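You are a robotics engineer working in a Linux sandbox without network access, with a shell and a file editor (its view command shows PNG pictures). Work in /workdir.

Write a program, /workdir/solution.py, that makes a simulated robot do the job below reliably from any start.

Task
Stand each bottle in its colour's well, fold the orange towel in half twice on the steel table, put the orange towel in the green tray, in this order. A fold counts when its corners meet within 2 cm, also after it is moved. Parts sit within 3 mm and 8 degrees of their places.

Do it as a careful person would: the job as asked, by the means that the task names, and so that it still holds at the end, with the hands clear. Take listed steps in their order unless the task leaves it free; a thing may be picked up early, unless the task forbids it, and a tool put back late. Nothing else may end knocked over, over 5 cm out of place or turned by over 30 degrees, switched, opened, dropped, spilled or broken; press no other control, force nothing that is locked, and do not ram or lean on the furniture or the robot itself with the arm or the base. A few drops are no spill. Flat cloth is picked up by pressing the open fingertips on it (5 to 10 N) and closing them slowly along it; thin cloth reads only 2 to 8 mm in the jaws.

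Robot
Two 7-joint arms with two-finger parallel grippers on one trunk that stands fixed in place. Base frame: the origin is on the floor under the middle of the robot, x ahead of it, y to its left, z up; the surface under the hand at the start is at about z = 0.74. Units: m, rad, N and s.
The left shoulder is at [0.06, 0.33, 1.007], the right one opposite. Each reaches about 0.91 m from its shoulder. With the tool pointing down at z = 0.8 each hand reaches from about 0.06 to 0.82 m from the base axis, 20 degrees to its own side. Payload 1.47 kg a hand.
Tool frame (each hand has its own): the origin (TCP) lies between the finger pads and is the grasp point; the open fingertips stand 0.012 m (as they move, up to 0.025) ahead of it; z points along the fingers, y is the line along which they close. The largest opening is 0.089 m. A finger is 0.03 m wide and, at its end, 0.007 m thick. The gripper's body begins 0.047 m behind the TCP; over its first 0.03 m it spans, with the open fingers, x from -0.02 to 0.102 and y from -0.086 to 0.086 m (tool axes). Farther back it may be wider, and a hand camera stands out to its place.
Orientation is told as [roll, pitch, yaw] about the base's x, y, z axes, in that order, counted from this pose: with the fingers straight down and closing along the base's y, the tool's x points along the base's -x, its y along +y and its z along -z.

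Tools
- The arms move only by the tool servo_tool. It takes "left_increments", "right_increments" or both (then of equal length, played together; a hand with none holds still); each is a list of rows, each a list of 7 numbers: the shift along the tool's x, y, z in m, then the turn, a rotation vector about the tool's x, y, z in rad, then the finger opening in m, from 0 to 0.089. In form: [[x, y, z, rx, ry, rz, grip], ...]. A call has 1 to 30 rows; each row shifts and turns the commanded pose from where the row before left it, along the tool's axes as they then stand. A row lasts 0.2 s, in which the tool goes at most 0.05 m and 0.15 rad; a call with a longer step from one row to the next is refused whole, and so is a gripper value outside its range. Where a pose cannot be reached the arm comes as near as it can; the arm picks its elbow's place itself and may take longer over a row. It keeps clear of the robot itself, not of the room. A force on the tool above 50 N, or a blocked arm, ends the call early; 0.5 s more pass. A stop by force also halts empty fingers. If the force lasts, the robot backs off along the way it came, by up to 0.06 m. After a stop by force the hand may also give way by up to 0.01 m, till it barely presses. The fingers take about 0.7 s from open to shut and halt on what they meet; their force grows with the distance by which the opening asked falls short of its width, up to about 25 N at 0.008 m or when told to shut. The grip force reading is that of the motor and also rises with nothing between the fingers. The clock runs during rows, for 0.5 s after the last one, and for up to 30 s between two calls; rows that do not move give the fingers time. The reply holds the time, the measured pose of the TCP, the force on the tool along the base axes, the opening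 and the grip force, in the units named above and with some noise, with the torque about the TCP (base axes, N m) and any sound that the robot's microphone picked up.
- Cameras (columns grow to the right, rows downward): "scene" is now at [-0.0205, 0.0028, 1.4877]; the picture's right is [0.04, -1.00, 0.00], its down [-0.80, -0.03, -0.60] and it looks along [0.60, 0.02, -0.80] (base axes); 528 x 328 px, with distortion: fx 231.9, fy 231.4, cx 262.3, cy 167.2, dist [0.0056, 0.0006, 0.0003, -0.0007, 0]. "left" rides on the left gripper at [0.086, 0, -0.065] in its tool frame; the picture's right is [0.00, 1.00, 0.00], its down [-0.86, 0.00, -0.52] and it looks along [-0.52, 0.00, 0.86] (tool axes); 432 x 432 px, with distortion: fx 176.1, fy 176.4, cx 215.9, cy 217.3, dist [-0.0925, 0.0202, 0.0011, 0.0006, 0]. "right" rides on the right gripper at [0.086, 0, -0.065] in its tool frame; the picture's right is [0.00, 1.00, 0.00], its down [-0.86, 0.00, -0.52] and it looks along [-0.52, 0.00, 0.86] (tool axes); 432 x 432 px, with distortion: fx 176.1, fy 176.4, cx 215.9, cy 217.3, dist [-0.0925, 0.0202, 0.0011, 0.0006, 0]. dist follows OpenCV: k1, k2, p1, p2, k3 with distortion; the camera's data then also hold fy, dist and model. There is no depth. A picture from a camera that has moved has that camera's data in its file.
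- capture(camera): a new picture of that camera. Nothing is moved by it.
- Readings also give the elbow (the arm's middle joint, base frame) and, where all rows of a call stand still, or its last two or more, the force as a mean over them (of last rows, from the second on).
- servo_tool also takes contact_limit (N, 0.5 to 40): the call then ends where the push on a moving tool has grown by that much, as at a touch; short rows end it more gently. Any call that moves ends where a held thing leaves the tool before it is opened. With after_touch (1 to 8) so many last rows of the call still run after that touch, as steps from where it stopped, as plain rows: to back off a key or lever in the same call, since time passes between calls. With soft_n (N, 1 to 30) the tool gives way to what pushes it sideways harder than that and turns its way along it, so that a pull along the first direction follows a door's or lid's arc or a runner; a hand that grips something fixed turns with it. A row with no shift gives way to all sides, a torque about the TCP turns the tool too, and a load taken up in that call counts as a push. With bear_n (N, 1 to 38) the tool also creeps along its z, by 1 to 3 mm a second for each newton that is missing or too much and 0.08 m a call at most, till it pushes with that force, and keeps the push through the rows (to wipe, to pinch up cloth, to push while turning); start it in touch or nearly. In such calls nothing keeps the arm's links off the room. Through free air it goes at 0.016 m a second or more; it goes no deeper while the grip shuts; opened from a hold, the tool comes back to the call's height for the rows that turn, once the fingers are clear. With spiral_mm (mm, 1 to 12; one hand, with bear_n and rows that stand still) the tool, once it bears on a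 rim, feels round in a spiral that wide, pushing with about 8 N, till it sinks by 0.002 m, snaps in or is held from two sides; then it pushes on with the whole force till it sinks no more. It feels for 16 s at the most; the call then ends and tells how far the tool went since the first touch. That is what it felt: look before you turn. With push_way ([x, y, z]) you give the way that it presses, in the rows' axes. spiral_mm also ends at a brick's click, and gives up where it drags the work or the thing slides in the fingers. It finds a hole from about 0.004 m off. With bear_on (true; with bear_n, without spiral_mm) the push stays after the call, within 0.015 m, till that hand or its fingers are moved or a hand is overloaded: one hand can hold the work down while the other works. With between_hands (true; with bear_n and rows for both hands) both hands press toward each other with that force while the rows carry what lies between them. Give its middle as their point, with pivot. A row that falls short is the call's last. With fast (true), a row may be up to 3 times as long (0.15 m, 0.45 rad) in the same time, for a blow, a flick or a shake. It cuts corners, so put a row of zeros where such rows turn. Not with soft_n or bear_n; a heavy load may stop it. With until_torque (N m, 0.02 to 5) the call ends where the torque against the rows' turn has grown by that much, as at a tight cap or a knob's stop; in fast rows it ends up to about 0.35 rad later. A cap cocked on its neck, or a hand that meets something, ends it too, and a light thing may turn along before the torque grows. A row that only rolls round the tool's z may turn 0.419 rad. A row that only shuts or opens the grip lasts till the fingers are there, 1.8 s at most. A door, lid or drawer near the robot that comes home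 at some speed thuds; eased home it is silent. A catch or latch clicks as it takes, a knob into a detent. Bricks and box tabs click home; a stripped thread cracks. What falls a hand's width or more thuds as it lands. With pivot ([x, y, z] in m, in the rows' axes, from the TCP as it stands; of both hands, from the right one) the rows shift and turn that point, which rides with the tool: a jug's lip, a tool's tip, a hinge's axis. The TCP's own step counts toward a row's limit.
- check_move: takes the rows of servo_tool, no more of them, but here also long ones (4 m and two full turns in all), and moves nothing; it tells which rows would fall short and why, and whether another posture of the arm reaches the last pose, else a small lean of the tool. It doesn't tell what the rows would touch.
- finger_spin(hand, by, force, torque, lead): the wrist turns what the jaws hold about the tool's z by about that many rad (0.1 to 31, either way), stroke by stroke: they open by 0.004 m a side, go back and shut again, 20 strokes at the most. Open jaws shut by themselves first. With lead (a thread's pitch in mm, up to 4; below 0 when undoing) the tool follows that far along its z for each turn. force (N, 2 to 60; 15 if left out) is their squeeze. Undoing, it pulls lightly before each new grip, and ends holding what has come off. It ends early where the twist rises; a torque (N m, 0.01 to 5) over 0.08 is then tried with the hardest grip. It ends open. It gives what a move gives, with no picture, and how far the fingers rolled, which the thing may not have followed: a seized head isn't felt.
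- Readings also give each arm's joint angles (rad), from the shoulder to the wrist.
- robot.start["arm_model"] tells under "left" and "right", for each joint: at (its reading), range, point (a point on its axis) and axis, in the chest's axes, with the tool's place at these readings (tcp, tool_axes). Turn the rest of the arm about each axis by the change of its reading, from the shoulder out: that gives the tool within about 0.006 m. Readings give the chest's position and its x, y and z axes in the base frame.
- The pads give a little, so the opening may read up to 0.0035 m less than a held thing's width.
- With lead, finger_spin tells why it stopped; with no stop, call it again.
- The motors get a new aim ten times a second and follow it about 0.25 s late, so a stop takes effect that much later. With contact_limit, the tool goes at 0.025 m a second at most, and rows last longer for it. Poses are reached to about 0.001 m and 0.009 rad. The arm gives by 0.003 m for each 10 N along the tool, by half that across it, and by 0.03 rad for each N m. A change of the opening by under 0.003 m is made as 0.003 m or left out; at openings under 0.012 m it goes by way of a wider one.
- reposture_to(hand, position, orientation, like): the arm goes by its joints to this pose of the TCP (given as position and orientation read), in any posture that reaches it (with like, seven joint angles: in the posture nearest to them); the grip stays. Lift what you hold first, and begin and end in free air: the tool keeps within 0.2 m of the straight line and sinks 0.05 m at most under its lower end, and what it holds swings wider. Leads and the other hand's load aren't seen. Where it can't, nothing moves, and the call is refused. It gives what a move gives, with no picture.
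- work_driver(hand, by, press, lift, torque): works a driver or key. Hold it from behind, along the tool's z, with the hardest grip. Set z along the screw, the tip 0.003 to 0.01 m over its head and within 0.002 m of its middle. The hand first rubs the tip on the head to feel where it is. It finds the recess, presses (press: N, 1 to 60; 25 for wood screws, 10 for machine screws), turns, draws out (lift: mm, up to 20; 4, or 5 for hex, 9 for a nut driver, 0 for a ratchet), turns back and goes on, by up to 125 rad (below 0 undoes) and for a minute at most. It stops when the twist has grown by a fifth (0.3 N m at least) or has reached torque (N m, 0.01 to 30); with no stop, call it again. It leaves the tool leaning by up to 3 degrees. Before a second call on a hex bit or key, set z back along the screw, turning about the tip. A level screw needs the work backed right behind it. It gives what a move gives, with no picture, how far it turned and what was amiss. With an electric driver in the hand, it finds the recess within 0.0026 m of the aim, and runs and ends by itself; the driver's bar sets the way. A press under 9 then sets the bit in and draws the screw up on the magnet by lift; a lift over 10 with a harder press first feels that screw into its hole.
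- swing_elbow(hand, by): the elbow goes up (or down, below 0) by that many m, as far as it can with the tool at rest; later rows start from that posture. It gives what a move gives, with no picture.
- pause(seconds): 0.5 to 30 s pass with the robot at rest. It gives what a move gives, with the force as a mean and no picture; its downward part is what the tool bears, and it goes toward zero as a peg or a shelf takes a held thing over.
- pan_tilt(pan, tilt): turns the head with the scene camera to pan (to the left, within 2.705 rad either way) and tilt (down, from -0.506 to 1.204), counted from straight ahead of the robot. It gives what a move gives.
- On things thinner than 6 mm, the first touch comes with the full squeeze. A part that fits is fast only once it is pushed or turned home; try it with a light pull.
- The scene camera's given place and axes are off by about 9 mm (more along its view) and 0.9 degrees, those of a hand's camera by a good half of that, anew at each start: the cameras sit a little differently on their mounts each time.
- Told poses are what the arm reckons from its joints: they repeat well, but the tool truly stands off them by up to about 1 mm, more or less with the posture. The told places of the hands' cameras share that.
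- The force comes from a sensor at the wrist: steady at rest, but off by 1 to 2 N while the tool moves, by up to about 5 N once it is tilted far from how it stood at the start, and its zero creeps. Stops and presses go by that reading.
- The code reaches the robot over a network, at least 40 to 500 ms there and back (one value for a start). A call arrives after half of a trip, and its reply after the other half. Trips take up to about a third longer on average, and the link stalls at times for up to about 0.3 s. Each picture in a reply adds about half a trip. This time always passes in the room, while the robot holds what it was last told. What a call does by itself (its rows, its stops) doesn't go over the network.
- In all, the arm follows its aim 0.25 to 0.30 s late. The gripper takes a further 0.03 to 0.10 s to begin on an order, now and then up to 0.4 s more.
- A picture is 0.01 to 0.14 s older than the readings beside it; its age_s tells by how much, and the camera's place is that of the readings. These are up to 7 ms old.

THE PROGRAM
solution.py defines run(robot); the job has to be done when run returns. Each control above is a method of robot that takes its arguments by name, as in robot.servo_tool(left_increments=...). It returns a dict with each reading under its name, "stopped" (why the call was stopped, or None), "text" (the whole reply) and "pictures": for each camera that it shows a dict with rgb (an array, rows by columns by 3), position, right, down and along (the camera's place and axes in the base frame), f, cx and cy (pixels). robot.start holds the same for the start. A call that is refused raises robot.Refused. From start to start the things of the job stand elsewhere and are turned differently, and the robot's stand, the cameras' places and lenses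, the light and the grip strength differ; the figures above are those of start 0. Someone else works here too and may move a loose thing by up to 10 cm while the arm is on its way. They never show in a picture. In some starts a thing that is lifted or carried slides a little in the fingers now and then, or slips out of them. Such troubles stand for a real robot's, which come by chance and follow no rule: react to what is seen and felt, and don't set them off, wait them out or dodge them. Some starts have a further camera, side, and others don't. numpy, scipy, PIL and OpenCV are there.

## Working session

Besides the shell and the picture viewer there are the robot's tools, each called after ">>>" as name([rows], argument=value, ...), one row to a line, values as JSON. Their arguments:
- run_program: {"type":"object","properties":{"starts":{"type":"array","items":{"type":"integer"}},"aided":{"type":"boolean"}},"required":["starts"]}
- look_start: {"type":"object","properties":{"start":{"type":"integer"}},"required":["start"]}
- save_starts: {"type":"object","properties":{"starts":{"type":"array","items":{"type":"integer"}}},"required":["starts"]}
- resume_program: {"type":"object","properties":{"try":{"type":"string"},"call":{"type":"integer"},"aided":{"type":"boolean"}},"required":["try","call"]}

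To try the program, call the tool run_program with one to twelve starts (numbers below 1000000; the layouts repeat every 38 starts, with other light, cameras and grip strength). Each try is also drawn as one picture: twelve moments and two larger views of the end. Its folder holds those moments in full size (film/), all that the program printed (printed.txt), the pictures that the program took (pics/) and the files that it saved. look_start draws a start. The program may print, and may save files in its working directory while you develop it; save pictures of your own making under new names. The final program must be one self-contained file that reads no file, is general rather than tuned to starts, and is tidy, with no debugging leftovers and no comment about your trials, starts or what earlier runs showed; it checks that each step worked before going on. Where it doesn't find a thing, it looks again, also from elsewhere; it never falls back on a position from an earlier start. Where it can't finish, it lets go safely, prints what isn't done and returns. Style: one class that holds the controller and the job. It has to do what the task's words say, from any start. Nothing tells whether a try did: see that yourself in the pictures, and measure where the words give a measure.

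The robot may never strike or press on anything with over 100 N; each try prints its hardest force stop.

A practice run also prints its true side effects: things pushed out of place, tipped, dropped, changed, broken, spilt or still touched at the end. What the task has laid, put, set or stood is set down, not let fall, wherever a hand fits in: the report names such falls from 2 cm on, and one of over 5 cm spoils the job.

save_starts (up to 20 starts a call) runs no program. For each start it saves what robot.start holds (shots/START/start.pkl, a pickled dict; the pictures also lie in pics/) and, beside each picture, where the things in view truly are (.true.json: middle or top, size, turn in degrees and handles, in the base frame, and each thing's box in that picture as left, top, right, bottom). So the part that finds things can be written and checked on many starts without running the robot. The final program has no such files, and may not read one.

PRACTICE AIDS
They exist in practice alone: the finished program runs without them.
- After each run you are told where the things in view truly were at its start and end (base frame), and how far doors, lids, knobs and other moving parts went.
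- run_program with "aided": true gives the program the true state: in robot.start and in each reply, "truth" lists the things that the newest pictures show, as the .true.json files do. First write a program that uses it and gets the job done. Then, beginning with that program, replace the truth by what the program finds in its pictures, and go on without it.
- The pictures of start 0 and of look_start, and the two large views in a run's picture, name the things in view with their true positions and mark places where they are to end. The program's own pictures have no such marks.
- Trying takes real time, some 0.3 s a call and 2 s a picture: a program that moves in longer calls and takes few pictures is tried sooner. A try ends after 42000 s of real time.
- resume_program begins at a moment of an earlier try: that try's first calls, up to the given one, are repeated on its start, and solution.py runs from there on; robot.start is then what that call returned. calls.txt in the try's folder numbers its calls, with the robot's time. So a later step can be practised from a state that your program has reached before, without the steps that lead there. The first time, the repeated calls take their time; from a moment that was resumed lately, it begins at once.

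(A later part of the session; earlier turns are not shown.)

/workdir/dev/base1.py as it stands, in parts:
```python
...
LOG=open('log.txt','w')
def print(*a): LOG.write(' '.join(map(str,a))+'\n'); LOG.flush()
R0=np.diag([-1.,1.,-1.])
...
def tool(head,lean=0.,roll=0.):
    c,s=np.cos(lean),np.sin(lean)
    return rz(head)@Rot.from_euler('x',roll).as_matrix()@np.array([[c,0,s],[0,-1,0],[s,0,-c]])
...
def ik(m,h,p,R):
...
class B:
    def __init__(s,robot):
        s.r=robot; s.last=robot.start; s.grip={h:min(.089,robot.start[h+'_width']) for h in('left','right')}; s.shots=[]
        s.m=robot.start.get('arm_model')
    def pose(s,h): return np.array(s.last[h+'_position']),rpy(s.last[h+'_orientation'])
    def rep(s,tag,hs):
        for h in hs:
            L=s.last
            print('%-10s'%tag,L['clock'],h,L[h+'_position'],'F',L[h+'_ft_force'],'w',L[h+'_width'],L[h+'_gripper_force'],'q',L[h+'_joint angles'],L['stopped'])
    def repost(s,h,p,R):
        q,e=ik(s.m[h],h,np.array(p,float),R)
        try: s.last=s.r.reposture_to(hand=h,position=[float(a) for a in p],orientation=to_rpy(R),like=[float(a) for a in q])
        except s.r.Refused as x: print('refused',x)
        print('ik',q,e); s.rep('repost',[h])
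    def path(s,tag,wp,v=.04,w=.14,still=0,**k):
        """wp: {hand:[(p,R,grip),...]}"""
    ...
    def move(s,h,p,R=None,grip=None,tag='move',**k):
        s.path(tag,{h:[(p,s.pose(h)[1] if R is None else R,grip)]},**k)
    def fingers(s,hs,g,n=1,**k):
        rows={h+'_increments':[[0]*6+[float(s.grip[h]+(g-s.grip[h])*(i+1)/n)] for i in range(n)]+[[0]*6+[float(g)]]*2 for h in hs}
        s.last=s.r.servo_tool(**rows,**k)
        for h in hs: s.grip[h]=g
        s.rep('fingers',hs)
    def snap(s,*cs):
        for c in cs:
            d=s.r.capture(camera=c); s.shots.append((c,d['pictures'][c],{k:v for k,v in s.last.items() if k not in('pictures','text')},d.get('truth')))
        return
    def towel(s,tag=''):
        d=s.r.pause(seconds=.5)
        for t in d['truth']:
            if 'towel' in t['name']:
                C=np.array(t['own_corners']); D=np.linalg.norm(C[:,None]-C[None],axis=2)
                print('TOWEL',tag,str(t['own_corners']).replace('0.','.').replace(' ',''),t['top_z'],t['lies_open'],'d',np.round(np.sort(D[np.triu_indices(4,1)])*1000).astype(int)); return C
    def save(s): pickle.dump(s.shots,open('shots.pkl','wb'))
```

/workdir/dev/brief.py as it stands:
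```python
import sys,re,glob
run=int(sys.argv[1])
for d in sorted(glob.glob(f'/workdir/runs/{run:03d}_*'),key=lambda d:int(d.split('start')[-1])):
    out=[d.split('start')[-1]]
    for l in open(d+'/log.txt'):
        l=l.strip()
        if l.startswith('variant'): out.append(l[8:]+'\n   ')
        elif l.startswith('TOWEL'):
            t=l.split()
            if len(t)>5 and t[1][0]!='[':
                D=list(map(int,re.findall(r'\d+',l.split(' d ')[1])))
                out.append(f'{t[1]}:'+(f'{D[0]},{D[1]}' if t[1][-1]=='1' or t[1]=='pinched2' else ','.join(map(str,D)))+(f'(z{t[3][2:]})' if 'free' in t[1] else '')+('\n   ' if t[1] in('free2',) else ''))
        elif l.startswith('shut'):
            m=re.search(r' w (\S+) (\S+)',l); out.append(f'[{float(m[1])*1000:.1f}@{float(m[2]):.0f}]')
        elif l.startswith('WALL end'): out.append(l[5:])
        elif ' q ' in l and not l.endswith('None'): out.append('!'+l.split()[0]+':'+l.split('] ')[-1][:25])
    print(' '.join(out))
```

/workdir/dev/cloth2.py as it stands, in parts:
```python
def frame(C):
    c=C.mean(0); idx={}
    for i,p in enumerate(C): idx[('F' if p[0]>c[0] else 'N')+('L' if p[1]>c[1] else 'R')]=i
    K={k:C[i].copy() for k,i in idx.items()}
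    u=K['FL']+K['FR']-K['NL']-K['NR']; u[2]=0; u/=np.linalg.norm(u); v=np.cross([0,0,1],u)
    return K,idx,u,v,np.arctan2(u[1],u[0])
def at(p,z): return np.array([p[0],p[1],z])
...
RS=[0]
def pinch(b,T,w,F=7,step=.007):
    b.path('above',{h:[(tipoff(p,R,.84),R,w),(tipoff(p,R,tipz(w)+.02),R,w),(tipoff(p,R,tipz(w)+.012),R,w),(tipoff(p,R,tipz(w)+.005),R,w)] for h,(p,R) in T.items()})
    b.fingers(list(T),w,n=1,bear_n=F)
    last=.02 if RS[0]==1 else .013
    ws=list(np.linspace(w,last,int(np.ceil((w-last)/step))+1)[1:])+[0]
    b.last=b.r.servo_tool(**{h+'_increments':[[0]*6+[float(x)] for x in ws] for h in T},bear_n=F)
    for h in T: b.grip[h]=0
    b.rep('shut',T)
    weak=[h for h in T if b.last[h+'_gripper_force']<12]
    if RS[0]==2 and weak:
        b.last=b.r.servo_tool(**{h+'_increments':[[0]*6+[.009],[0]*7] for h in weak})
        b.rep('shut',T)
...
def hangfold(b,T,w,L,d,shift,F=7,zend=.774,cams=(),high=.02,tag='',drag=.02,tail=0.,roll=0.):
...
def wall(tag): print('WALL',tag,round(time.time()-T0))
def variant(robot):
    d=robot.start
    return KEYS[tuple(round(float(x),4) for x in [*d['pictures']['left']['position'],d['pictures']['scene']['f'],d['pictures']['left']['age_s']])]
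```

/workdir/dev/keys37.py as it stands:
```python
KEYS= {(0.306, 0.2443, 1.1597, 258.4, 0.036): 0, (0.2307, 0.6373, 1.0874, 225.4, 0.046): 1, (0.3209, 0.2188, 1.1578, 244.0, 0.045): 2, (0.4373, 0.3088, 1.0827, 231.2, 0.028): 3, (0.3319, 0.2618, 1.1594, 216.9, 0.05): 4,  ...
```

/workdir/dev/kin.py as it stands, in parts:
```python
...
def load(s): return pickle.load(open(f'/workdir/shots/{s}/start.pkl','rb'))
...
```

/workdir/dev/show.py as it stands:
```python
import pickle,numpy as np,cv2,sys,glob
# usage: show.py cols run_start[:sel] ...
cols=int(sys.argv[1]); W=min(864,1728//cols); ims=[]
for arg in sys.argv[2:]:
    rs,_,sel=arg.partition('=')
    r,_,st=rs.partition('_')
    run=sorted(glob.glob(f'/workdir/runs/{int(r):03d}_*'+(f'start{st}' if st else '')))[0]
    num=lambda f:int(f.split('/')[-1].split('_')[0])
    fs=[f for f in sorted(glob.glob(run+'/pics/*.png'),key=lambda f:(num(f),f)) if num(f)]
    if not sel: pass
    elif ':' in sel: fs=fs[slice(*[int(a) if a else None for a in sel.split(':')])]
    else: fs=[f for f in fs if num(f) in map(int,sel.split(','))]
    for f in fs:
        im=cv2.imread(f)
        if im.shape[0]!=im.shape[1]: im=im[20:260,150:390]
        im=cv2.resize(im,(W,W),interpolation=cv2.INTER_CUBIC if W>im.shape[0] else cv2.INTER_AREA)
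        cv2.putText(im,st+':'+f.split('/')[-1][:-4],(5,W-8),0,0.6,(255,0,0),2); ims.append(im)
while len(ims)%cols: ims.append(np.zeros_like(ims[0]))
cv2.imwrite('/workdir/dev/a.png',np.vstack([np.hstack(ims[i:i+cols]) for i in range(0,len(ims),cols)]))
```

>>> run_program(starts=[37,75,113,151,189,227,265,303,341,379,417,455], aided=true)

```text
start 37: the program ran to its end; ended at 109 s after 44 calls; force stops 0; side effects: none; picture: runs/011_start37/film.png
truly, at the start (base frame, m): red care bottle middle [0.381, 0.258, 0.784], turned -137.0 degrees; yellow care bottle middle [0.709, 0.294, 0.779], turned 113.0 degrees; blue care bottle middle [0.362, 0.386, 0.774], turned -8.0 degrees; green care bottle middle [0.568, 0.355, 0.787], turned -85.0 degrees; white care bottle middle [0.505, 0.244, 0.777], turned -11.0 degrees; purple care bottle middle [0.431, 0.384, 0.782], turned -92.0 degrees; pink care bottle middle [0.626, 0.334, 0.772], turned -13.0 degrees; orange towel middle [0.505, -0.056, 0.741], its own corners [[0.354, -0.269, 0.741], [0.634, -0.275, 0.741], [0.649, 0.147, 0.741], [0.369, 0.154, 0.741]], 100% lying open; steel table top [0.69, -0.05, 0.74], turned -90.0 degrees; tray top [0.587, -0.469, 0.744], turned -102.0 degrees; green tray middle [0.587, -0.469, 0.755], turned -102.0 degrees; leaflet middle [0.822, -0.056, 0.873], turned -90.0 degrees
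truly, at the end (base frame, m): red care bottle middle [0.381, 0.258, 0.784], turned -137.0 degrees; yellow care bottle middle [0.709, 0.294, 0.779], turned 113.0 degrees; blue care bottle middle [0.362, 0.386, 0.774], turned -8.0 degrees; green care bottle middle [0.568, 0.355, 0.787], turned -85.0 degrees; white care bottle middle [0.505, 0.244, 0.777], turned -11.0 degrees; purple care bottle middle [0.431, 0.384, 0.782], turned -92.0 degrees; pink care bottle middle [0.626, 0.334, 0.772], turned -13.0 degrees; orange towel middle [0.617, -0.486, 0.749], its own corners [[0.514, -0.418, 0.745], [0.524, -0.446, 0.745], [0.521, -0.402, 0.747], [0.525, -0.403, 0.745]], 29% lying open; steel table top [0.69, -0.05, 0.74], turned -90.0 degrees; tray top [0.587, -0.469, 0.744], turned -102.0 degrees; green tray middle [0.587, -0.469, 0.755], turned -102.0 degrees

start 75: the program ran to its end; ended at 90 s after 45 calls; force stops 0; side effects: none; picture: runs/011_start75/film.png
truly, at the start (base frame, m): red care bottle middle [0.381, 0.258, 0.784], turned -137.0 degrees; yellow care bottle middle [0.709, 0.294, 0.779], turned 113.0 degrees; blue care bottle middle [0.362, 0.386, 0.774], turned -8.0 degrees; green care bottle middle [0.568, 0.355, 0.787], turned -85.0 degrees; white care bottle middle [0.505, 0.244, 0.777], turned -11.0 degrees; purple care bottle middle [0.431, 0.384, 0.782], turned -92.0 degrees; pink care bottle middle [0.626, 0.334, 0.772], turned -13.0 degrees; orange towel middle [0.505, -0.056, 0.741], its own corners [[0.354, -0.269, 0.741], [0.634, -0.275, 0.741], [0.649, 0.147, 0.741], [0.369, 0.154, 0.741]], 100% lying open; steel table top [0.69, -0.05, 0.74], turned -90.0 degrees; tray top [0.587, -0.469, 0.744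], turned -102.0 degrees
truly, at the end (base frame, m): red care bottle middle [0.381, 0.258, 0.784], turned -137.0 degrees; yellow care bottle middle [0.709, 0.294, 0.779], turned 113.0 degrees; blue care bottle middle [0.362, 0.386, 0.774], turned -8.0 degrees; green care bottle middle [0.568, 0.355, 0.787], turned -85.0 degrees; white care bottle middle [0.505, 0.244, 0.777], turned -11.0 degrees; purple care bottle middle [0.431, 0.384, 0.782], turned -92.0 degrees; pink care bottle middle [0.626, 0.334, 0.772], turned -13.0 degrees; orange towel middle [0.618, -0.475, 0.75], its own corners [[0.516, -0.409, 0.745], [0.538, -0.389, 0.745], [0.522, -0.398, 0.747], [0.521, -0.413, 0.748]], 28% lying open; steel table top [0.69, -0.05, 0.74], turned -90.0 degrees; tray top [0.587, -0.469, 0.744], turned -102.0 degrees; green tray middle [0.587, -0.469, 0.755], turned -102.0 degrees

start 113: the program ran to its end; ended at 109 s after 45 calls; force stops 0; side effects: none; picture: runs/011_start113/film.png
truly, at the start (base frame, m): red care bottle middle [0.381, 0.258, 0.784], turned -137.0 degrees; yellow care bottle middle [0.709, 0.294, 0.779], turned 113.0 degrees; blue care bottle middle [0.362, 0.386, 0.774], turned -8.0 degrees; green care bottle middle [0.568, 0.355, 0.787], turned -85.0 degrees; white care bottle middle [0.505, 0.244, 0.777], turned -11.0 degrees; purple care bottle middle [0.431, 0.384, 0.782], turned -92.0 degrees; pink care bottle middle [0.626, 0.334, 0.772], turned -13.0 degrees; orange towel middle [0.505, -0.056, 0.741], its own corners [[0.354, -0.269, 0.741], [0.634, -0.275, 0.741], [0.649, 0.147, 0.741], [0.369, 0.154, 0.741]], 100% lying open; steel table top [0.69, -0.05, 0.74], turned -90.0 degrees; tray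 top [0.587, -0.469, 0.744], turned -102.0 degrees; leaflet middle [0.822, -0.056, 0.873], turned -90.0 degrees
truly, at the end (base frame, m): red care bottle middle [0.381, 0.258, 0.784], turned -137.0 degrees; yellow care bottle middle [0.709, 0.294, 0.779], turned 113.0 degrees; blue care bottle middle [0.362, 0.386, 0.774], turned -8.0 degrees; green care bottle middle [0.568, 0.355, 0.787], turned -85.0 degrees; white care bottle middle [0.505, 0.244, 0.777], turned -11.0 degrees; purple care bottle middle [0.431, 0.384, 0.782], turned -92.0 degrees; pink care bottle middle [0.626, 0.334, 0.772], turned -13.0 degrees; orange towel middle [0.61, -0.483, 0.749], its own corners [[0.506, -0.411, 0.746], [0.512, -0.417, 0.745], [0.516, -0.418, 0.75], [0.514, -0.423, 0.749]], 25% lying open; steel table top [0.69, -0.05, 0.74], turned -90.0 degrees; tray top [0.588, -0.469, 0.744], turned -102.0 degrees; green tray middle [0.588, -0.469, 0.755], turned -102.0 degrees

start 151: the program ran to its end; ended at 97 s after 46 calls; force stops 0; side effects: none; picture: runs/011_start151/film.png
truly, at the start (base frame, m): red care bottle middle [0.381, 0.258, 0.784], turned -137.0 degrees; yellow care bottle middle [0.709, 0.294, 0.779], turned 113.0 degrees; blue care bottle middle [0.362, 0.386, 0.774], turned -8.0 degrees; green care bottle middle [0.568, 0.355, 0.787], turned -85.0 degrees; white care bottle middle [0.505, 0.244, 0.777], turned -11.0 degrees; purple care bottle middle [0.431, 0.384, 0.782], turned -92.0 degrees; pink care bottle middle [0.626, 0.334, 0.772], turned -13.0 degrees; orange towel middle [0.505, -0.056, 0.741], its own corners [[0.354, -0.269, 0.741], [0.634, -0.275, 0.741], [0.649, 0.147, 0.741], [0.369, 0.154, 0.741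]], 100% lying open; steel table top [0.69, -0.05, 0.74], turned -90.0 degrees; tray top [0.587, -0.469, 0.744], turned -102.0 degrees; leaflet middle [0.822, -0.056, 0.873], turned -90.0 degrees
truly, at the end (base frame, m): red care bottle middle [0.381, 0.258, 0.784], turned -137.0 degrees; yellow care bottle middle [0.709, 0.294, 0.779], turned 113.0 degrees; blue care bottle middle [0.362, 0.386, 0.774], turned -8.0 degrees; green care bottle middle [0.568, 0.355, 0.787], turned -85.0 degrees; white care bottle middle [0.505, 0.244, 0.777], turned -11.0 degrees; purple care bottle middle [0.431, 0.384, 0.782], turned -92.0 degrees; pink care bottle middle [0.626, 0.334, 0.772], turned -13.0 degrees; orange towel middle [0.596, -0.474, 0.754], its own corners [[0.445, -0.548, 0.769], [0.567, -0.369, 0.745], [0.55, -0.369, 0.745], [0.459, -0.463, 0.746]], 35% lying open; steel table top [0.69, -0.05, 0.74], turned -90.0 degrees; tray top [0.587, -0.469, 0.744], turned -102.0 degrees; green tray middle [0.587, -0.469, 0.755], turned -102.0 degrees

start 189: the program ran to its end; ended at 92 s after 44 calls; force stops 0; side effects: none; picture: runs/011_start189/film.png
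truly, at the start (base frame, m): red care bottle middle [0.381, 0.258, 0.784], turned -137.0 degrees; yellow care bottle middle [0.709, 0.294, 0.779], turned 113.0 degrees; blue care bottle middle [0.362, 0.386, 0.774], turned -8.0 degrees; green care bottle middle [0.568, 0.355, 0.787], turned -85.0 degrees; white care bottle middle [0.505, 0.244, 0.777], turned -11.0 degrees; purple care bottle middle [0.431, 0.384, 0.782], turned -92.0 degrees; pink care bottle middle [0.626, 0.334, 0.772], turned -13.0 degrees; orange towel middle [0.505, -0.056, 0.741], its own corners [[0.354, -0.269, 0.741], [0.634, -0.275, 0.741], [0.649, 0.147, 0.741], [0.369, 0.154, 0.741]], 100% lying open; steel table top [0.69, -0.05, 0.74], turned -90.0 degrees; tray top [0.587, -0.469, 0.744], turned -102.0 degrees
truly, at the end (base frame, m): red care bottle middle [0.381, 0.258, 0.784], turned -137.0 degrees; yellow care bottle middle [0.709, 0.294, 0.779], turned 113.0 degrees; blue care bottle middle [0.362, 0.386, 0.774], turned -8.0 degrees; green care bottle middle [0.568, 0.355, 0.787], turned -85.0 degrees; white care bottle middle [0.505, 0.244, 0.777], turned -11.0 degrees; purple care bottle middle [0.431, 0.384, 0.782], turned -92.0 degrees; pink care bottle middle [0.626, 0.334, 0.772], turned -13.0 degrees; orange towel middle [0.589, -0.485, 0.75], its own corners [[0.459, -0.414, 0.766], [0.46, -0.41, 0.745], [0.559, -0.402, 0.746], [0.509, -0.446, 0.749]], 32% lying open; steel table top [0.69, -0.05, 0.74], turned -90.0 degrees; tray top [0.587, -0.469, 0.744], turned -102.0 degrees; green tray middle [0.587, -0.469, 0.755], turned -102.0 degrees

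start 227: the program ran to its end; ended at 108 s after 45 calls; force stops 0; side effects: none; picture: runs/011_start227/film.png
truly, at the start (base frame, m): red care bottle middle [0.381, 0.258, 0.784], turned -137.0 degrees; yellow care bottle middle [0.709, 0.294, 0.779], turned 113.0 degrees; blue care bottle middle [0.362, 0.386, 0.774], turned -8.0 degrees; green care bottle middle [0.568, 0.355, 0.787], turned -85.0 degrees; white care bottle middle [0.505, 0.244, 0.777], turned -11.0 degrees; purple care bottle middle [0.431, 0.384, 0.782], turned -92.0 degrees; pink care bottle middle [0.626, 0.334, 0.772], turned -13.0 degrees; orange towel middle [0.505, -0.056, 0.741], its own corners [[0.354, -0.269, 0.741], [0.634, -0.275, 0.741], [0.649, 0.147, 0.741], [0.369, 0.154, 0.741]], 100% lying open; steel table top [0.69, -0.05, 0.74], turned -90.0 degrees; tray top [0.587, -0.469, 0.744], turned -102.0 degrees
truly, at the end (base frame, m): red care bottle middle [0.381, 0.258, 0.784], turned -137.0 degrees; yellow care bottle middle [0.709, 0.294, 0.779], turned 113.0 degrees; blue care bottle middle [0.362, 0.386, 0.774], turned -8.0 degrees; green care bottle middle [0.568, 0.355, 0.787], turned -85.0 degrees; white care bottle middle [0.505, 0.244, 0.777], turned -11.0 degrees; purple care bottle middle [0.431, 0.384, 0.782], turned -92.0 degrees; pink care bottle middle [0.626, 0.334, 0.772], turned -13.0 degrees; orange towel middle [0.624, -0.469, 0.749], its own corners [[0.536, -0.381, 0.747], [0.545, -0.381, 0.745], [0.526, -0.396, 0.75], [0.544, -0.394, 0.748]], 28% lying open; steel table top [0.69, -0.05, 0.74], turned -90.0 degrees; tray top [0.587, -0.469, 0.744], turned -102.0 degrees; green tray middle [0.587, -0.469, 0.755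], turned -102.0 degrees

start 265: the program ran to its end; ended at 102 s after 45 calls; force stops 0; side effects: none; picture: runs/011_start265/film.png
truly, at the start (base frame, m): red care bottle middle [0.381, 0.258, 0.784], turned -137.0 degrees; yellow care bottle middle [0.709, 0.294, 0.779], turned 113.0 degrees; blue care bottle middle [0.362, 0.386, 0.774], turned -8.0 degrees; green care bottle middle [0.568, 0.355, 0.787], turned -85.0 degrees; white care bottle middle [0.505, 0.244, 0.777], turned -11.0 degrees; purple care bottle middle [0.431, 0.384, 0.782], turned -92.0 degrees; pink care bottle middle [0.626, 0.334, 0.772], turned -13.0 degrees; orange towel middle [0.505, -0.056, 0.741], its own corners [[0.354, -0.269, 0.741], [0.634, -0.275, 0.741], [0.649, 0.147, 0.741], [0.369, 0.154, 0.741]], 100% lying open; steel table top [0.69, -0.05, 0.74], turned -90.0 degrees; tray top [0.587, -0.469, 0.744], turned -102.0 degrees; leaflet middle [0.822, -0.056, 0.873], turned -90.0 degrees
truly, at the end (base frame, m): red care bottle middle [0.381, 0.258, 0.784], turned -137.0 degrees; yellow care bottle middle [0.709, 0.294, 0.779], turned 113.0 degrees; blue care bottle middle [0.362, 0.386, 0.774], turned -8.0 degrees; green care bottle middle [0.568, 0.355, 0.787], turned -85.0 degrees; white care bottle middle [0.505, 0.244, 0.777], turned -11.0 degrees; purple care bottle middle [0.431, 0.384, 0.782], turned -92.0 degrees; pink care bottle middle [0.626, 0.334, 0.772], turned -13.0 degrees; orange towel middle [0.628, -0.497, 0.753], its own corners [[0.524, -0.442, 0.745], [0.556, -0.429, 0.745], [0.548, -0.409, 0.746], [0.519, -0.435, 0.747]], 28% lying open; steel table top [0.69, -0.05, 0.74], turned -90.0 degrees; tray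 top [0.587, -0.469, 0.744], turned -102.0 degrees; green tray middle [0.587, -0.469, 0.755], turned -102.0 degrees; leaflet middle [0.822, -0.056, 0.873], turned -90.0 degrees

start 303: the program ran to its end; ended at 110 s after 46 calls; force stops 0; side effects: none; picture: runs/011_start303/film.png
truly, at the start (base frame, m): red care bottle middle [0.381, 0.258, 0.784], turned -137.0 degrees; yellow care bottle middle [0.709, 0.294, 0.779], turned 113.0 degrees; blue care bottle middle [0.362, 0.386, 0.774], turned -8.0 degrees; green care bottle middle [0.568, 0.355, 0.787], turned -85.0 degrees; white care bottle middle [0.505, 0.244, 0.777], turned -11.0 degrees; purple care bottle middle [0.431, 0.384, 0.782], turned -92.0 degrees; pink care bottle middle [0.626, 0.334, 0.772], turned -13.0 degrees; orange towel middle [0.505, -0.056, 0.741], its own corners [[0.354, -0.269, 0.741], [0.634, -0.275, 0.741], [0.649, 0.147, 0.741], [0.369, 0.154, 0.741]], 100% lying open; steel table top [0.69, -0.05, 0.74], turned -90.0 degrees; tray top [0.587, -0.469, 0.744], turned -102.0 degrees; leaflet middle [0.822, -0.056, 0.873], turned -90.0 degrees
truly, at the end (base frame, m): red care bottle middle [0.381, 0.258, 0.784], turned -137.0 degrees; yellow care bottle middle [0.709, 0.294, 0.779], turned 113.0 degrees; blue care bottle middle [0.362, 0.386, 0.774], turned -8.0 degrees; green care bottle middle [0.568, 0.355, 0.787], turned -85.0 degrees; white care bottle middle [0.505, 0.244, 0.777], turned -11.0 degrees; purple care bottle middle [0.431, 0.384, 0.782], turned -92.0 degrees; pink care bottle middle [0.626, 0.334, 0.772], turned -13.0 degrees; orange towel middle [0.589, -0.482, 0.751], its own corners [[0.438, -0.543, 0.752], [0.557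, -0.364, 0.745], [0.559, -0.355, 0.77], [0.44, -0.532, 0.754]], 36% lying open; steel table top [0.69, -0.05, 0.74], turned -90.0 degrees; tray top [0.587, -0.469, 0.744], turned -102.0 degrees; green tray middle [0.587, -0.469, 0.755], turned -102.0 degrees; leaflet middle [0.822, -0.056, 0.873], turned -90.0 degrees

start 341: the program ran to its end; ended at 111 s after 46 calls; force stops 0; side effects: none; picture: runs/011_start341/film.png
truly, at the start (base frame, m): red care bottle middle [0.381, 0.258, 0.784], turned -137.0 degrees; yellow care bottle middle [0.709, 0.294, 0.779], turned 113.0 degrees; blue care bottle middle [0.362, 0.386, 0.774], turned -8.0 degrees; green care bottle middle [0.568, 0.355, 0.787], turned -85.0 degrees; white care bottle middle [0.505, 0.244, 0.777], turned -11.0 degrees; purple care bottle middle [0.431, 0.384, 0.782], turned -92.0 degrees; pink care bottle middle [0.626, 0.334, 0.772], turned -13.0 degrees; orange towel middle [0.505, -0.056, 0.741], its own corners [[0.354, -0.269, 0.741], [0.634, -0.275, 0.741], [0.649, 0.147, 0.741], [0.369, 0.154, 0.741]], 100% lying open; steel table top [0.69, -0.05, 0.74], turned -90.0 degrees; tray top [0.587, -0.469, 0.744], turned -102.0 degrees
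truly, at the end (base frame, m): red care bottle middle [0.381, 0.258, 0.784], turned -137.0 degrees; yellow care bottle middle [0.709, 0.294, 0.779], turned 113.0 degrees; blue care bottle middle [0.362, 0.386, 0.774], turned -8.0 degrees; green care bottle middle [0.568, 0.355, 0.787], turned -85.0 degrees; white care bottle middle [0.505, 0.244, 0.777], turned -11.0 degrees; purple care bottle middle [0.431, 0.384, 0.782], turned -92.0 degrees; pink care bottle middle [0.626, 0.334, 0.772], turned -13.0 degrees; orange towel middle [0.498, -0.072, 0.745], its own corners [[0.569, 0.026, 0.741], [0.567, 0.007, 0.741], [0.581, 0.026, 0.742], [0.56, 0.028, 0.743]], 29% lying open; steel table top [0.69, -0.05, 0.74], turned -90.0 degrees; tray top [0.587, -0.469, 0.744], turned -102.0 degrees; green tray middle [0.587, -0.469, 0.755], turned -102.0 degrees; leaflet middle [0.822, -0.056, 0.873], turned -90.0 degrees

start 379: the program ran to its end; ended at 126 s after 49 calls; force stops 0; side effects: none; picture: runs/011_start379/film.png
truly, at the start (base frame, m): red care bottle middle [0.381, 0.258, 0.784], turned -137.0 degrees; yellow care bottle middle [0.709, 0.294, 0.779], turned 113.0 degrees; blue care bottle middle [0.362, 0.386, 0.774], turned -8.0 degrees; green care bottle middle [0.568, 0.355, 0.787], turned -85.0 degrees; white care bottle middle [0.505, 0.244, 0.777], turned -11.0 degrees; purple care bottle middle [0.431, 0.384, 0.782], turned -92.0 degrees; pink care bottle middle [0.626, 0.334, 0.772], turned -13.0 degrees; orange towel middle [0.505, -0.056, 0.741], its own corners [[0.354, -0.269, 0.741], [0.634, -0.275, 0.741], [0.649, 0.147, 0.741], [0.369, 0.154, 0.741]], 100% lying open; steel table top [0.69, -0.05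, 0.74], turned -90.0 degrees; tray top [0.587, -0.469, 0.744], turned -102.0 degrees; green tray middle [0.587, -0.469, 0.755], turned -102.0 degrees
truly, at the end (base frame, m): red care bottle middle [0.381, 0.258, 0.784], turned -137.0 degrees; yellow care bottle middle [0.709, 0.294, 0.779], turned 113.0 degrees; blue care bottle middle [0.362, 0.386, 0.774], turned -8.0 degrees; green care bottle middle [0.568, 0.355, 0.787], turned -85.0 degrees; white care bottle middle [0.505, 0.244, 0.777], turned -11.0 degrees; purple care bottle middle [0.431, 0.384, 0.782], turned -92.0 degrees; pink care bottle middle [0.626, 0.334, 0.772], turned -13.0 degrees; orange towel middle [0.621, -0.472, 0.75], its own corners [[0.528, -0.391, 0.746], [0.541, -0.388, 0.745], [0.52, -0.403, 0.749], [0.527, -0.401, 0.747]], 29% lying open; steel table top [0.69, -0.05, 0.74], turned -90.0 degrees; tray top [0.587, -0.469, 0.744], turned -102.0 degrees; green tray middle [0.587, -0.469, 0.755], turned -102.0 degrees; leaflet middle [0.822, -0.056, 0.873], turned -90.0 degrees

start 417: the program ran to its end; ended at 114 s after 45 calls; force stops 0; side effects: none; picture: runs/011_start417/film.png
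truly, at the start (base frame, m): red care bottle middle [0.381, 0.258, 0.784], turned -137.0 degrees; yellow care bottle middle [0.709, 0.294, 0.779], turned 113.0 degrees; blue care bottle middle [0.362, 0.386, 0.774], turned -8.0 degrees; green care bottle middle [0.568, 0.355, 0.787], turned -85.0 degrees; white care bottle middle [0.505, 0.244, 0.777], turned -11.0 degrees; purple care bottle middle [0.431, 0.384, 0.782], turned -92.0 degrees; pink care bottle middle [0.626, 0.334, 0.772], turned -13.0 degrees; orange towel middle [0.505, -0.056, 0.741], its own corners [[0.354, -0.269, 0.741], [0.634, -0.275, 0.741], [0.649, 0.147, 0.741], [0.369, 0.154, 0.741]], 100% lying open; steel table top [0.69, -0.05, 0.74], turned -90.0 degrees; tray top [0.587, -0.469, 0.744], turned -102.0 degrees
truly, at the end (base frame, m): red care bottle middle [0.381, 0.258, 0.784], turned -137.0 degrees; blue care bottle middle [0.362, 0.386, 0.774], turned -8.0 degrees; green care bottle middle [0.568, 0.355, 0.787], turned -85.0 degrees; white care bottle middle [0.505, 0.244, 0.777], turned -11.0 degrees; purple care bottle middle [0.431, 0.384, 0.782], turned -92.0 degrees; pink care bottle middle [0.626, 0.334, 0.772], turned -13.0 degrees; orange towel middle [0.598, -0.483, 0.753], its own corners [[0.466, -0.459, 0.745], [0.518, -0.402, 0.745], [0.549, -0.38, 0.745], [0.479, -0.439, 0.745]], 31% lying open; steel table top [0.69, -0.05, 0.74], turned -90.0 degrees; tray top [0.587, -0.469, 0.744], turned -102.0 degrees; green tray middle [0.587, -0.469, 0.755], turned -102.0 degrees; leaflet middle [0.822, -0.056, 0.873], turned -90.0 degrees

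start 455: the program ran to its end; ended at 116 s after 46 calls; force stops 0; side effects: none; picture: runs/011_start455/film.png
truly, at the start (base frame, m): red care bottle middle [0.381, 0.258, 0.784], turned -137.0 degrees; yellow care bottle middle [0.709, 0.294, 0.779], turned 113.0 degrees; blue care bottle middle [0.362, 0.386, 0.774], turned -8.0 degrees; green care bottle middle [0.568, 0.355, 0.787], turned -85.0 degrees; white care bottle middle [0.505, 0.244, 0.777], turned -11.0 degrees; purple care bottle middle [0.431, 0.384, 0.782], turned -92.0 degrees; pink care bottle middle [0.626, 0.334, 0.772], turned -13.0 degrees; orange towel middle [0.505, -0.056, 0.741], its own corners [[0.354, -0.268, 0.741], [0.634, -0.274, 0.741], [0.649, 0.148, 0.741], [0.369, 0.154, 0.741]], 100% lying open; steel table top [0.69, -0.05, 0.74], turned -90.0 degrees; tray top [0.587, -0.469, 0.744], turned -102.0 degrees; leaflet middle [0.822, -0.056, 0.873], turned -90.0 degrees
truly, at the end (base frame, m): red care bottle middle [0.381, 0.258, 0.784], turned -137.0 degrees; yellow care bottle middle [0.709, 0.294, 0.779], turned 113.0 degrees; blue care bottle middle [0.362, 0.386, 0.774], turned -8.0 degrees; green care bottle middle [0.568, 0.355, 0.787], turned -85.0 degrees; white care bottle middle [0.505, 0.244, 0.777], turned -11.0 degrees; purple care bottle middle [0.431, 0.384, 0.782], turned -92.0 degrees; pink care bottle middle [0.626, 0.334, 0.772], turned -13.0 degrees; orange towel middle [0.578, -0.469, 0.756], its own corners [[0.439, -0.514, 0.756], [0.503, -0.426, 0.745], [0.516, -0.378, 0.745], [0.455, -0.434, 0.757]], 30% lying open; steel table top [0.69, -0.05, 0.74], turned -90.0 degrees; tray top [0.587, -0.469, 0.744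], turned -102.0 degrees; green tray middle [0.587, -0.469, 0.755], turned -102.0 degrees; leaflet middle [0.822, -0.056, 0.873], turned -90.0 degrees
```

```bash
cd /workdir; python3 dev/brief.py 11
```

```text
37 0 1 0.055 10 0 0 0 low
    [2.4@27] [3.6@3] pinched1:238,239 hang1:9,12 free1:5,8(z758) [8.0@14] pinched2:6,9 hang2:4,29,30,32,47,50 laid2:4,29,33,35,59,63 free2:4,29,33,35,60,64(z779)
    [6.0@9] pinched3:3,27,29,36,57,60 carry:3,25,28,37,55,58 free3:5,18,19,30,43,44(z775) end 1338
75 1 1 0.055 10 0.02 1 0.5 hang
    [2.7@11] [2.7@12] pinched1:238,238 hang1:7,13 laid1:5,9 free1:5,9(z758) [4.4@28] pinched2:5,24 hang2:14,16,20,22,27,27 laid2:17,21,30,34,51,54 free2:16,21,29,32,50,53(z774)
    [3.6@28] pinched3:2,15,25,27,30,31 carry:16,17,19,24,25,28 free3:7,13,15,18,30,30(z779) end 1084
113 2 1 0.05 13 0 2 0.5 low
    [2.9@8] [3.2@4] [2.9@9] [2.9@17] pinched1:239,242 hang1:12,13 free1:5,9(z758) [7.7@24] pinched2:5,8 hang2:5,9,22,24,26,28 laid2:5,20,34,35,54,54 free2:5,19,34,34,52,53(z777)
    [6.7@13] pinched3:5,19,32,33,50,51 carry:6,14,27,31,40,44 free3:5,6,7,9,13,15(z78) end 1363
151 3 1 0.065 10 0.02 2 0 hang
    [3.6@4] [2.3@23] [2.6@14] [2.3@23] pinched1:237,244 hang1:11,12 laid1:6,11 free1:6,11(z758) [12.9@21] pinched2:5,13 hang2:34,61,94,131,132,159 laid2:38,114,133,140,151,155 free2:38,115,133,142,151,157(z799)
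    [3.3@14] pinched3:24,105,120,131,144,145 carry:8,82,123,123,188,190 free3:17,89,131,143,209,218(z784) end 1116
189 4 1 0.089 10 0.01 1 0 low
    [2.8@12] [2.8@12] pinched1:238,239 hang1:11,13 free1:5,9(z758) [4.3@17] pinched2:4,5 hang2:6,13,18,23,26,31 laid2:8,18,20,27,38,45 free2:9,9,21,21,29,30(z767)
    [12.5@26] pinched3:7,10,15,17,21,30 carry:10,56,57,65,87,97 free3:21,61,62,67,99,103(z775) end 1128
227 5 1 0.05 10 0.03 0 0.5 low
    [2.6@8] [2.6@7] pinched1:238,238 hang1:8,12 laid1:6,8 free1:6,7(z758) [3.3@27] pinched2:6,8 hang2:13,16,32,35,41,45 laid2:11,15,15,17,20,28 free2:10,14,15,18,21,28(z771)
    [7.3@22] pinched3:9,14,15,17,20,26 carry:11,15,17,18,23,28 free3:9,13,15,18,18,25(z772) end 1366
265 6 2 0.055 10 0.02 0 0 low
    [3.1@4] [2.8@6] pinched1:237,238 hang1:8,12 free1:7,9(z758) [4.7@9] [2.8@7] pinched2:6,9 hang2:19,27,30,30,38,45 laid2:9,29,31,34,53,59 free2:9,30,37,39,53,59(z776)
    [13.6@27] pinched3:9,31,39,39,53,58 carry:9,23,37,37,37,43 free3:9,22,35,38,39,41(z789) end 1281
303 7 2 0.055 10 0.02 1 0.5 hang
    [2.5@28] [2.8@12] pinched1:238,238 hang1:9,12 laid1:5,7 free1:5,7(z758) [3.6@7] [2.8@7] pinched2:6,8 hang2:42,51,53,53,63,77 laid2:25,38,158,161,196,197 free2:24,37,158,161,195,196(z775)
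    [3.1@14] pinched3:25,35,159,163,194,197 carry:28,32,150,156,159,161 free3:11,27,205,214,215,224(z778) end 1390
341 8 2 0.055 13 0.025 2 0.5 low
    [2.9@4] [2.9@10] [2.4@17] [2.9@10] pinched1:240,240 hang1:9,12 free1:5,9(z758) [2.0@26] [4.4@26] pinched2:7,10 hang2:11,13,14,28,36,38 laid2:9,11,19,20,21,26 free2:9,11,19,20,21,26(z784)
    [0.0@20] pinched3:10,12,19,21,23,24 carry:9,12,19,21,22,24 free3:9,12,19,21,22,24(z767) end 1199
379 9 2 0.062 10 0.02 2 0 hang
    [2.8@10] [2.8@6] [2.8@11] [2.8@9] pinched1:239,242 hang1:12,13 laid1:5,9 free1:6,9(z758) [6.0@12] [4.8@28] [3.6@28] [4.8@28] pinched2:14,15 hang2:5,14,15,30,33,41 laid2:5,12,13,97,101,103 free2:5,12,13,98,102,105(z769)
    [6.4@9] [4.8@27] pinched3:5,12,12,94,98,103 carry:8,14,21,25,31,43 free3:8,10,13,15,19,26(z768) end 1613
417 10 2 0.07 10 0.025 1 0 low
    [2.9@9] [2.9@9] pinched1:238,239 hang1:9,12 free1:5,8(z758) [4.5@28] [12.5@26] pinched2:5,6 hang2:31,35,46,47,48,61 laid2:35,39,56,63,71,74 free2:34,38,54,62,72,72(z78)
    [11.2@28] pinched3:35,38,54,61,72,73 carry:15,26,58,71,84,96 free3:24,38,54,77,92,115(z783) end 1378
455 11 2 0.05 10 0.025 0 0.5 hang
    [3.2@4] [2.8@5] pinched1:238,238 hang1:9,12 laid1:6,9 free1:6,9(z758) [4.8@6] [2.4@22] pinched2:6,14 hang2:13,26,34,51,58,71 laid2:4,59,60,61,69,71 free2:4,58,60,61,69,71(z774)
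    [4.4@7] pinched3:4,57,63,64,67,70 carry:61,78,96,129,132,132 free3:50,50,82,84,109,157(z793) end 1375
```

```bash
cd /workdir; cat > dev/corn.py <<'E'
import sys,re,glob,numpy as np
run=int(sys.argv[1]); tags=sys.argv[2].split(',')
for d in sorted(glob.glob(f'/workdir/runs/{run:03d}_*'),key=lambda d:int(d.split('start')[-1])):
    out=['%4s'%d.split('start')[-1]]
    for l in open(d+'/log.txt'):
        t=l.split()
        if t[0]=='TOWEL' and t[1] in tags:
            C=np.array(eval(t[2])); C=np.round((C-C.mean(0))*1000).astype(int)
            out.append(t[1]+' '+' '.join('xyz'[k]+','.join('%d'%x for x in C[:,k]) for k in ((0,1,2) if 'hang' in t[1] else (0,1))))
    print(' | '.join(out))
E
echo "order: NR(inner bottom) FR(outer bottom) FL(outer top) NL(inner top)"; python3 dev/corn.py 11 hang2,free2; python3 dev/show.py 6 11_37=0:2 11_75=0:2 11_113=0:2 11_151=0:2 11_189=0:2 11_227=0:2 11_265=0:2 11_303=0:2 11_341=0:2 11_379=0:2 11_417=0:2 11_455=0:2
```

```text
order: NR(inner bottom) FR(outer bottom) FL(outer top) NL(inner top)
  37 | hang2 x2,-26,13,12 y-13,-16,16,12 z-8,3,1,2 | free2 x6,-21,9,8 y-10,-33,23,19
  75 | hang2 x-4,8,6,-12 y-7,-4,8,2 z-11,13,2,-4 | free2 x1,4,5,-11 y-10,-31,20,20
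 113 | hang2 x5,7,-5,-8 y-8,-13,12,8 z-6,1,3,3 | free2 x7,10,-7,-11 y-10,-29,21,19
 151 | hang2 x-48,41,22,-14 y-88,0,22,67 z-14,23,5,-14 | free2 x-60,57,51,-50 y-81,-17,21,76
 189 | hang2 x6,8,-5,-7 y-5,-11,14,1 z6,7,-7,-5 | free2 x4,6,-1,-9 y-7,-16,13,9
 227 | hang2 x4,12,-4,-13 y-12,-21,21,12 z-8,3,0,4 | free2 x3,9,-6,-6 y7,-13,10,-4
 265 | hang2 x-19,13,11,-5 y-7,-14,16,5 z-13,7,12,-7 | free2 x-18,17,18,-16 y10,-30,0,19
 303 | hang2 x-21,25,23,-26 y-18,-28,23,24 z-11,13,9,-12 | free2 x-70,84,90,-104 y9,-28,-5,24
 341 | hang2 x-1,-7,14,-5 y-11,-11,21,1 z-6,3,3,-1 | free2 x0,-2,11,-9 y4,-15,7,5
 379 | hang2 x-2,19,-15,-1 y2,-10,6,4 z-9,14,-2,-4 | free2 x-2,15,-13,0 y22,-75,26,26
 417 | hang2 x-28,13,20,-6 y-15,-18,22,11 z-4,19,-2,-14 | free2 x-37,27,21,-12 y-5,-37,17,24
 455 | hang2 x-22,6,29,-14 y-9,-16,28,-4 z-14,5,17,-6 | free2 x-17,-3,37,-18 y25,-45,-3,22
```

View /workdir/dev/a.png

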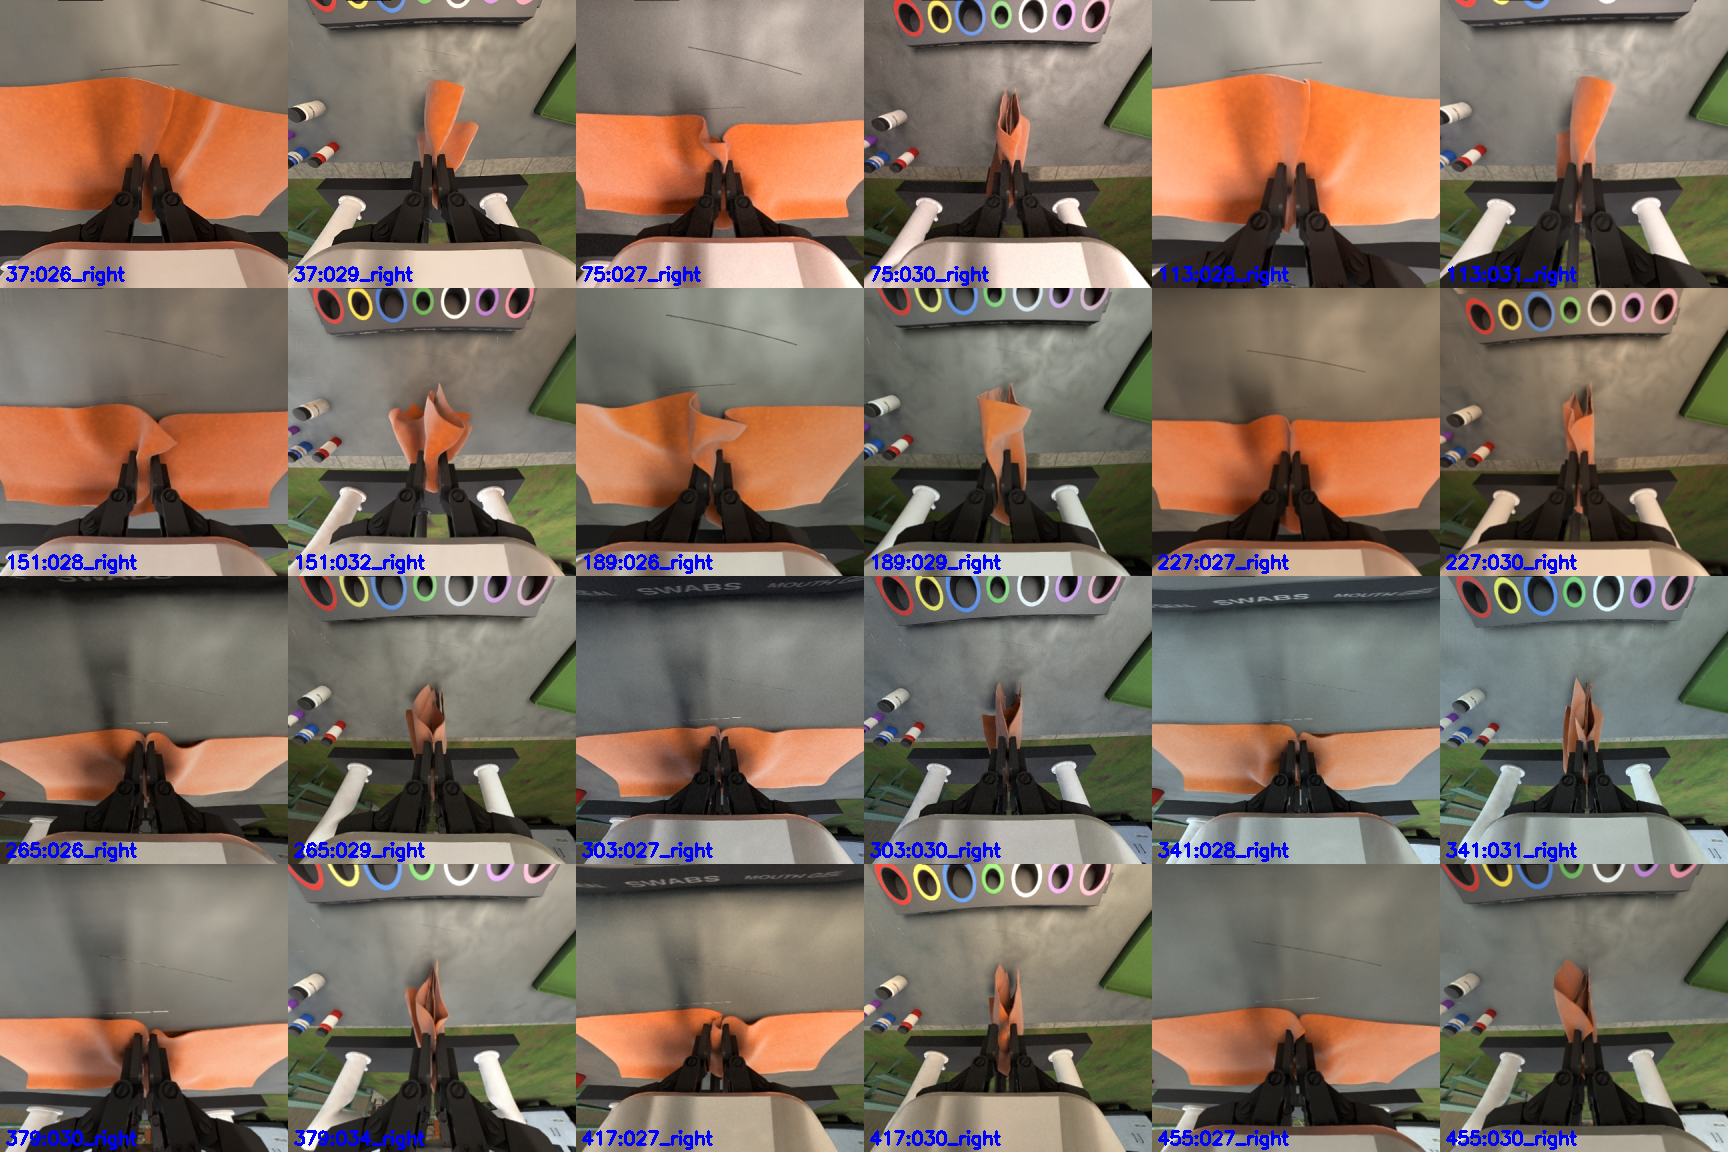

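```bash
cd /workdir; python3 - <<'E'
s=open('dev/base1.py').read()
s=s.replace("'F',L[h+'_ft_force'],","'F',L[h+'_ft_force'],'M',L[h+'_moment'],")
open('dev/base1.py','w').write(s)
s=open('dev/cloth2.py').read()
s=s.replace("def pinch(b,T,w,F=7,step=.007):","def pinch(b,T,w,F=7,step=.007,level=False):")
s=s.replace("""    last=.02 if RS""","""    if level:
        for it in range(2):
            rows={}
            for h in T:
                R=b.pose(h)[1]; m=R.T@(np.array(b.last[h+'_moment'])-M0[h]); print('level',m)
                rows[h+'_increments']=[[0,0,0,float(np.clip(m[0]*.04,-.02,.02)),0,0,w]]+[[0]*6+[w]]*2
            b.last=b.r.servo_tool(**rows,bear_n=F); b.rep('lev',T)
    last=.02 if RS""")
s=s.replace("    b.fingers(list(T),w,n=1,bear_n=F)\n","    M0={h:np.array(b.last[h+'_moment']) for h in T}\n    b.fingers(list(T),w,n=2,bear_n=F)\n")
open('dev/cloth2.py','w').write(s)
E
cat > dev/exp.py <<'E'
def run(robot):
    b=B(robot); var=variant(robot); rng=np.random.default_rng(var+20); J=lambda: np.r_[rng.uniform(-.002,.002,2),0]
    V=[(.048,10,0,0,'edge'),(.048,10,.015,1,'edge'),(.045,14,.01,1,'edge'),(.052,14,.02,0,'edge'),
       (.089,10,0,0,'edge'),(.089,10,.015,1,'edge'),(.089,14,.025,0,'edge'),(.08,10,.01,1,'edge'),
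       (.048,10,.01,1,'shallow'),(.048,14,.02,0,'shallow'),(.089,10,.01,1,'shallow'),(.089,14,.02,0,'shallow')][var]
    w2,F2,inset,lev,lay=V
    print('variant',var,*V)
    C=b.towel(); c=C.mean(0); K,idx,u,v,a=frame(C)
    tray=[t for t in robot.start['truth'] if t['name']=='tray'][0]
    b.repost('right',[.45,-.3,1.0],tool(0)); b.repost('left',[.45,.25,1.0],tool(0))
    T={'left':((K['NL']+K['FL'])/2-v*.02+J(),tool(a-np.pi/2)),'right':((K['NR']+K['FR'])/2+v*.02+J(),tool(a+np.pi/2))}
    C=hangfold(b,T,.047,.14,-u,-u*.07,tag='1'); wall('fold1')
    e=C.mean(0); p=e-u*(.068-inset)+J(); a+=rng.uniform(-.02,.02)
    b.path('mid',{'left':[([.42,.33,.92],tool(np.pi/2*0,0),None)],'right':[(at(p,.9),tool(a),None)]})
    b.move('left',[.40,.17,.86] if lay=='edge' else [.45,.4,1.0],tool(np.pi/2,-.75) if lay=='edge' else tool(0))
    R=tool(a); h='right'
    pinch(b,{h:(p,R)},w2,F2,level=lev); b.snap(h); b.towel('pinched2')
    L=.21-max(0,w2-.047)/2; H=.747+L
    b.move(h,at(p,H+.04),R,v=.025); b.towel('hang2')
    X=np.array([1.,0,0]); Y=np.array([0,1.,0])
    if lay=='edge':
        R=tool(np.pi/2); d=X; E=np.array([.55,-.17,.776])
        b.path('out',{h:[([.27,-.17,H+.04],R,None),([.27,-.17,.79],R,None)]},v=.025,w=.1,still=2); b.snap('left'); b.towel('out2')
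        b.path('sweep',{h:[([.33,-.17,.78],R,None),(E,R,None)]},v=.02)
    else:
        d=-Y; E=np.array([.48,-.22,.776]); R=tool(0)
        b.path('over',{h:[([.46,.15,H+.04],R,None)]},v=.025,still=2)
        b.path('lay',{h:[([.46,.15,H+.015],R,None),([.47,-.03,H-.03],R,None),(E,R,None)]},v=.02)
    b.towel('laid2')
    b.fingers([h],.028); b.move(h,at(E,.85),R); b.snap(h,'left'); b.towel('free2'); wall('fold2')
    b.path('again',{h:[(at(E,.82),R,.04),(at(E,.772),R,.04)]},v=.02)
    b.last=b.r.servo_tool(right_increments=[[0]*6+[x] for x in (.04,.04,.04,.033,.026,.019,.013,0)],bear_n=4); b.grip[h]=0; b.rep('shut',[h]); b.snap(h); b.towel('pinched3')
    ty=np.radians(tray['yaw']+90); tu=np.array([np.cos(ty),np.sin(ty),0]); tu*=np.sign(tu[0]); tv=np.cross([0,0,1],tu); tc=np.array(tray['top'])
    R2=tool(np.arctan2(tu[1],tu[0])+np.pi/2); E2=tc+tu*.10; S=tc+tu*(.27-tc[0])/tu[0]
    b.path('carry',{h:[(at(E-d*.1,H+.05),R,None),(at(S,H+.05),R2,None),(at(S,.82),R2,None)]},v=.025,w=.1,still=2); b.towel('carry')
    b.path('lay',{h:[(at(tc,.82),R2,None),(at(E2-tu*.03,.80),R2,None),(at(E2,.781),R2,None)]},v=.02)
    b.fingers([h],.028)
    b.move(h,at(E2,.92),R2); b.move(h,at(tc,.93),tool(np.pi/2,.3)); b.snap(h); b.towel('free3'); wall('end')
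    b.save()
E
cat dev/base1.py dev/cloth2.py dev/keys37.py dev/exp.py > solution.py; cd /tmp && python3 - <<'E'
exec(open('/workdir/dev/base1.py').read().replace("def print","def print_"))
import pickle
m=pickle.load(open('/workdir/shots/37/start.pkl','rb'))['arm_model']
for h,p,R in [('right',[.27,-.17,.79],tool(np.pi/2)),('right',[.27,-.40,.82],tool(np.pi/2-.2)),('right',[.27,-.40,1.0],tool(np.pi/2-.2)),('left',[.40,.17,.86],tool(np.pi/2,-.75))]:
    print(ik(m[h],h,np.array(p),R))
E
```

```text
(array([ 0.6513, -0.3206,  0.    ,  2.9687,  0.0002,  0.4935, -0.9195]), np.float64(1.3009592566761537e-05))
(array([-0.3215, -0.6743,  0.    ,  3.0805,  0.0002,  0.7355, -1.6924]), np.float64(2.03588771045444e-06))
(array([-0.3216, -0.9369,  0.    ,  2.6623,  0.0002,  1.4163, -1.6924]), np.float64(9.847636536238229e-07))
(array([ 0.0989, -0.1162, -0.    ,  2.6227,  1.06  ,  0.8907,  0.8624]), np.float64(4.975461513931693e-05))
```

```bash
cd /workdir; sed -i "s/b.move('left',\[.40,.17,.86\] if lay=='edge' else \[.45,.4,1.0\],tool(np.pi\/2,-.75) if lay=='edge' else tool(0))/b.move('left',[.40,.12,.90] if lay=='edge' else [.45,.4,1.0],tool(np.pi\/2,-.7) if lay=='edge' else tool(0),.089)/" dev/exp.py; grep -n "b.move('left'" dev/exp.py; cat dev/base1.py dev/cloth2.py dev/keys37.py dev/exp.py > solution.py
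```

```text
15:    b.move('left',[.40,.12,.90] if lay=='edge' else [.45,.4,1.0],tool(np.pi/2,-.7) if lay=='edge' else tool(0),.089)
```

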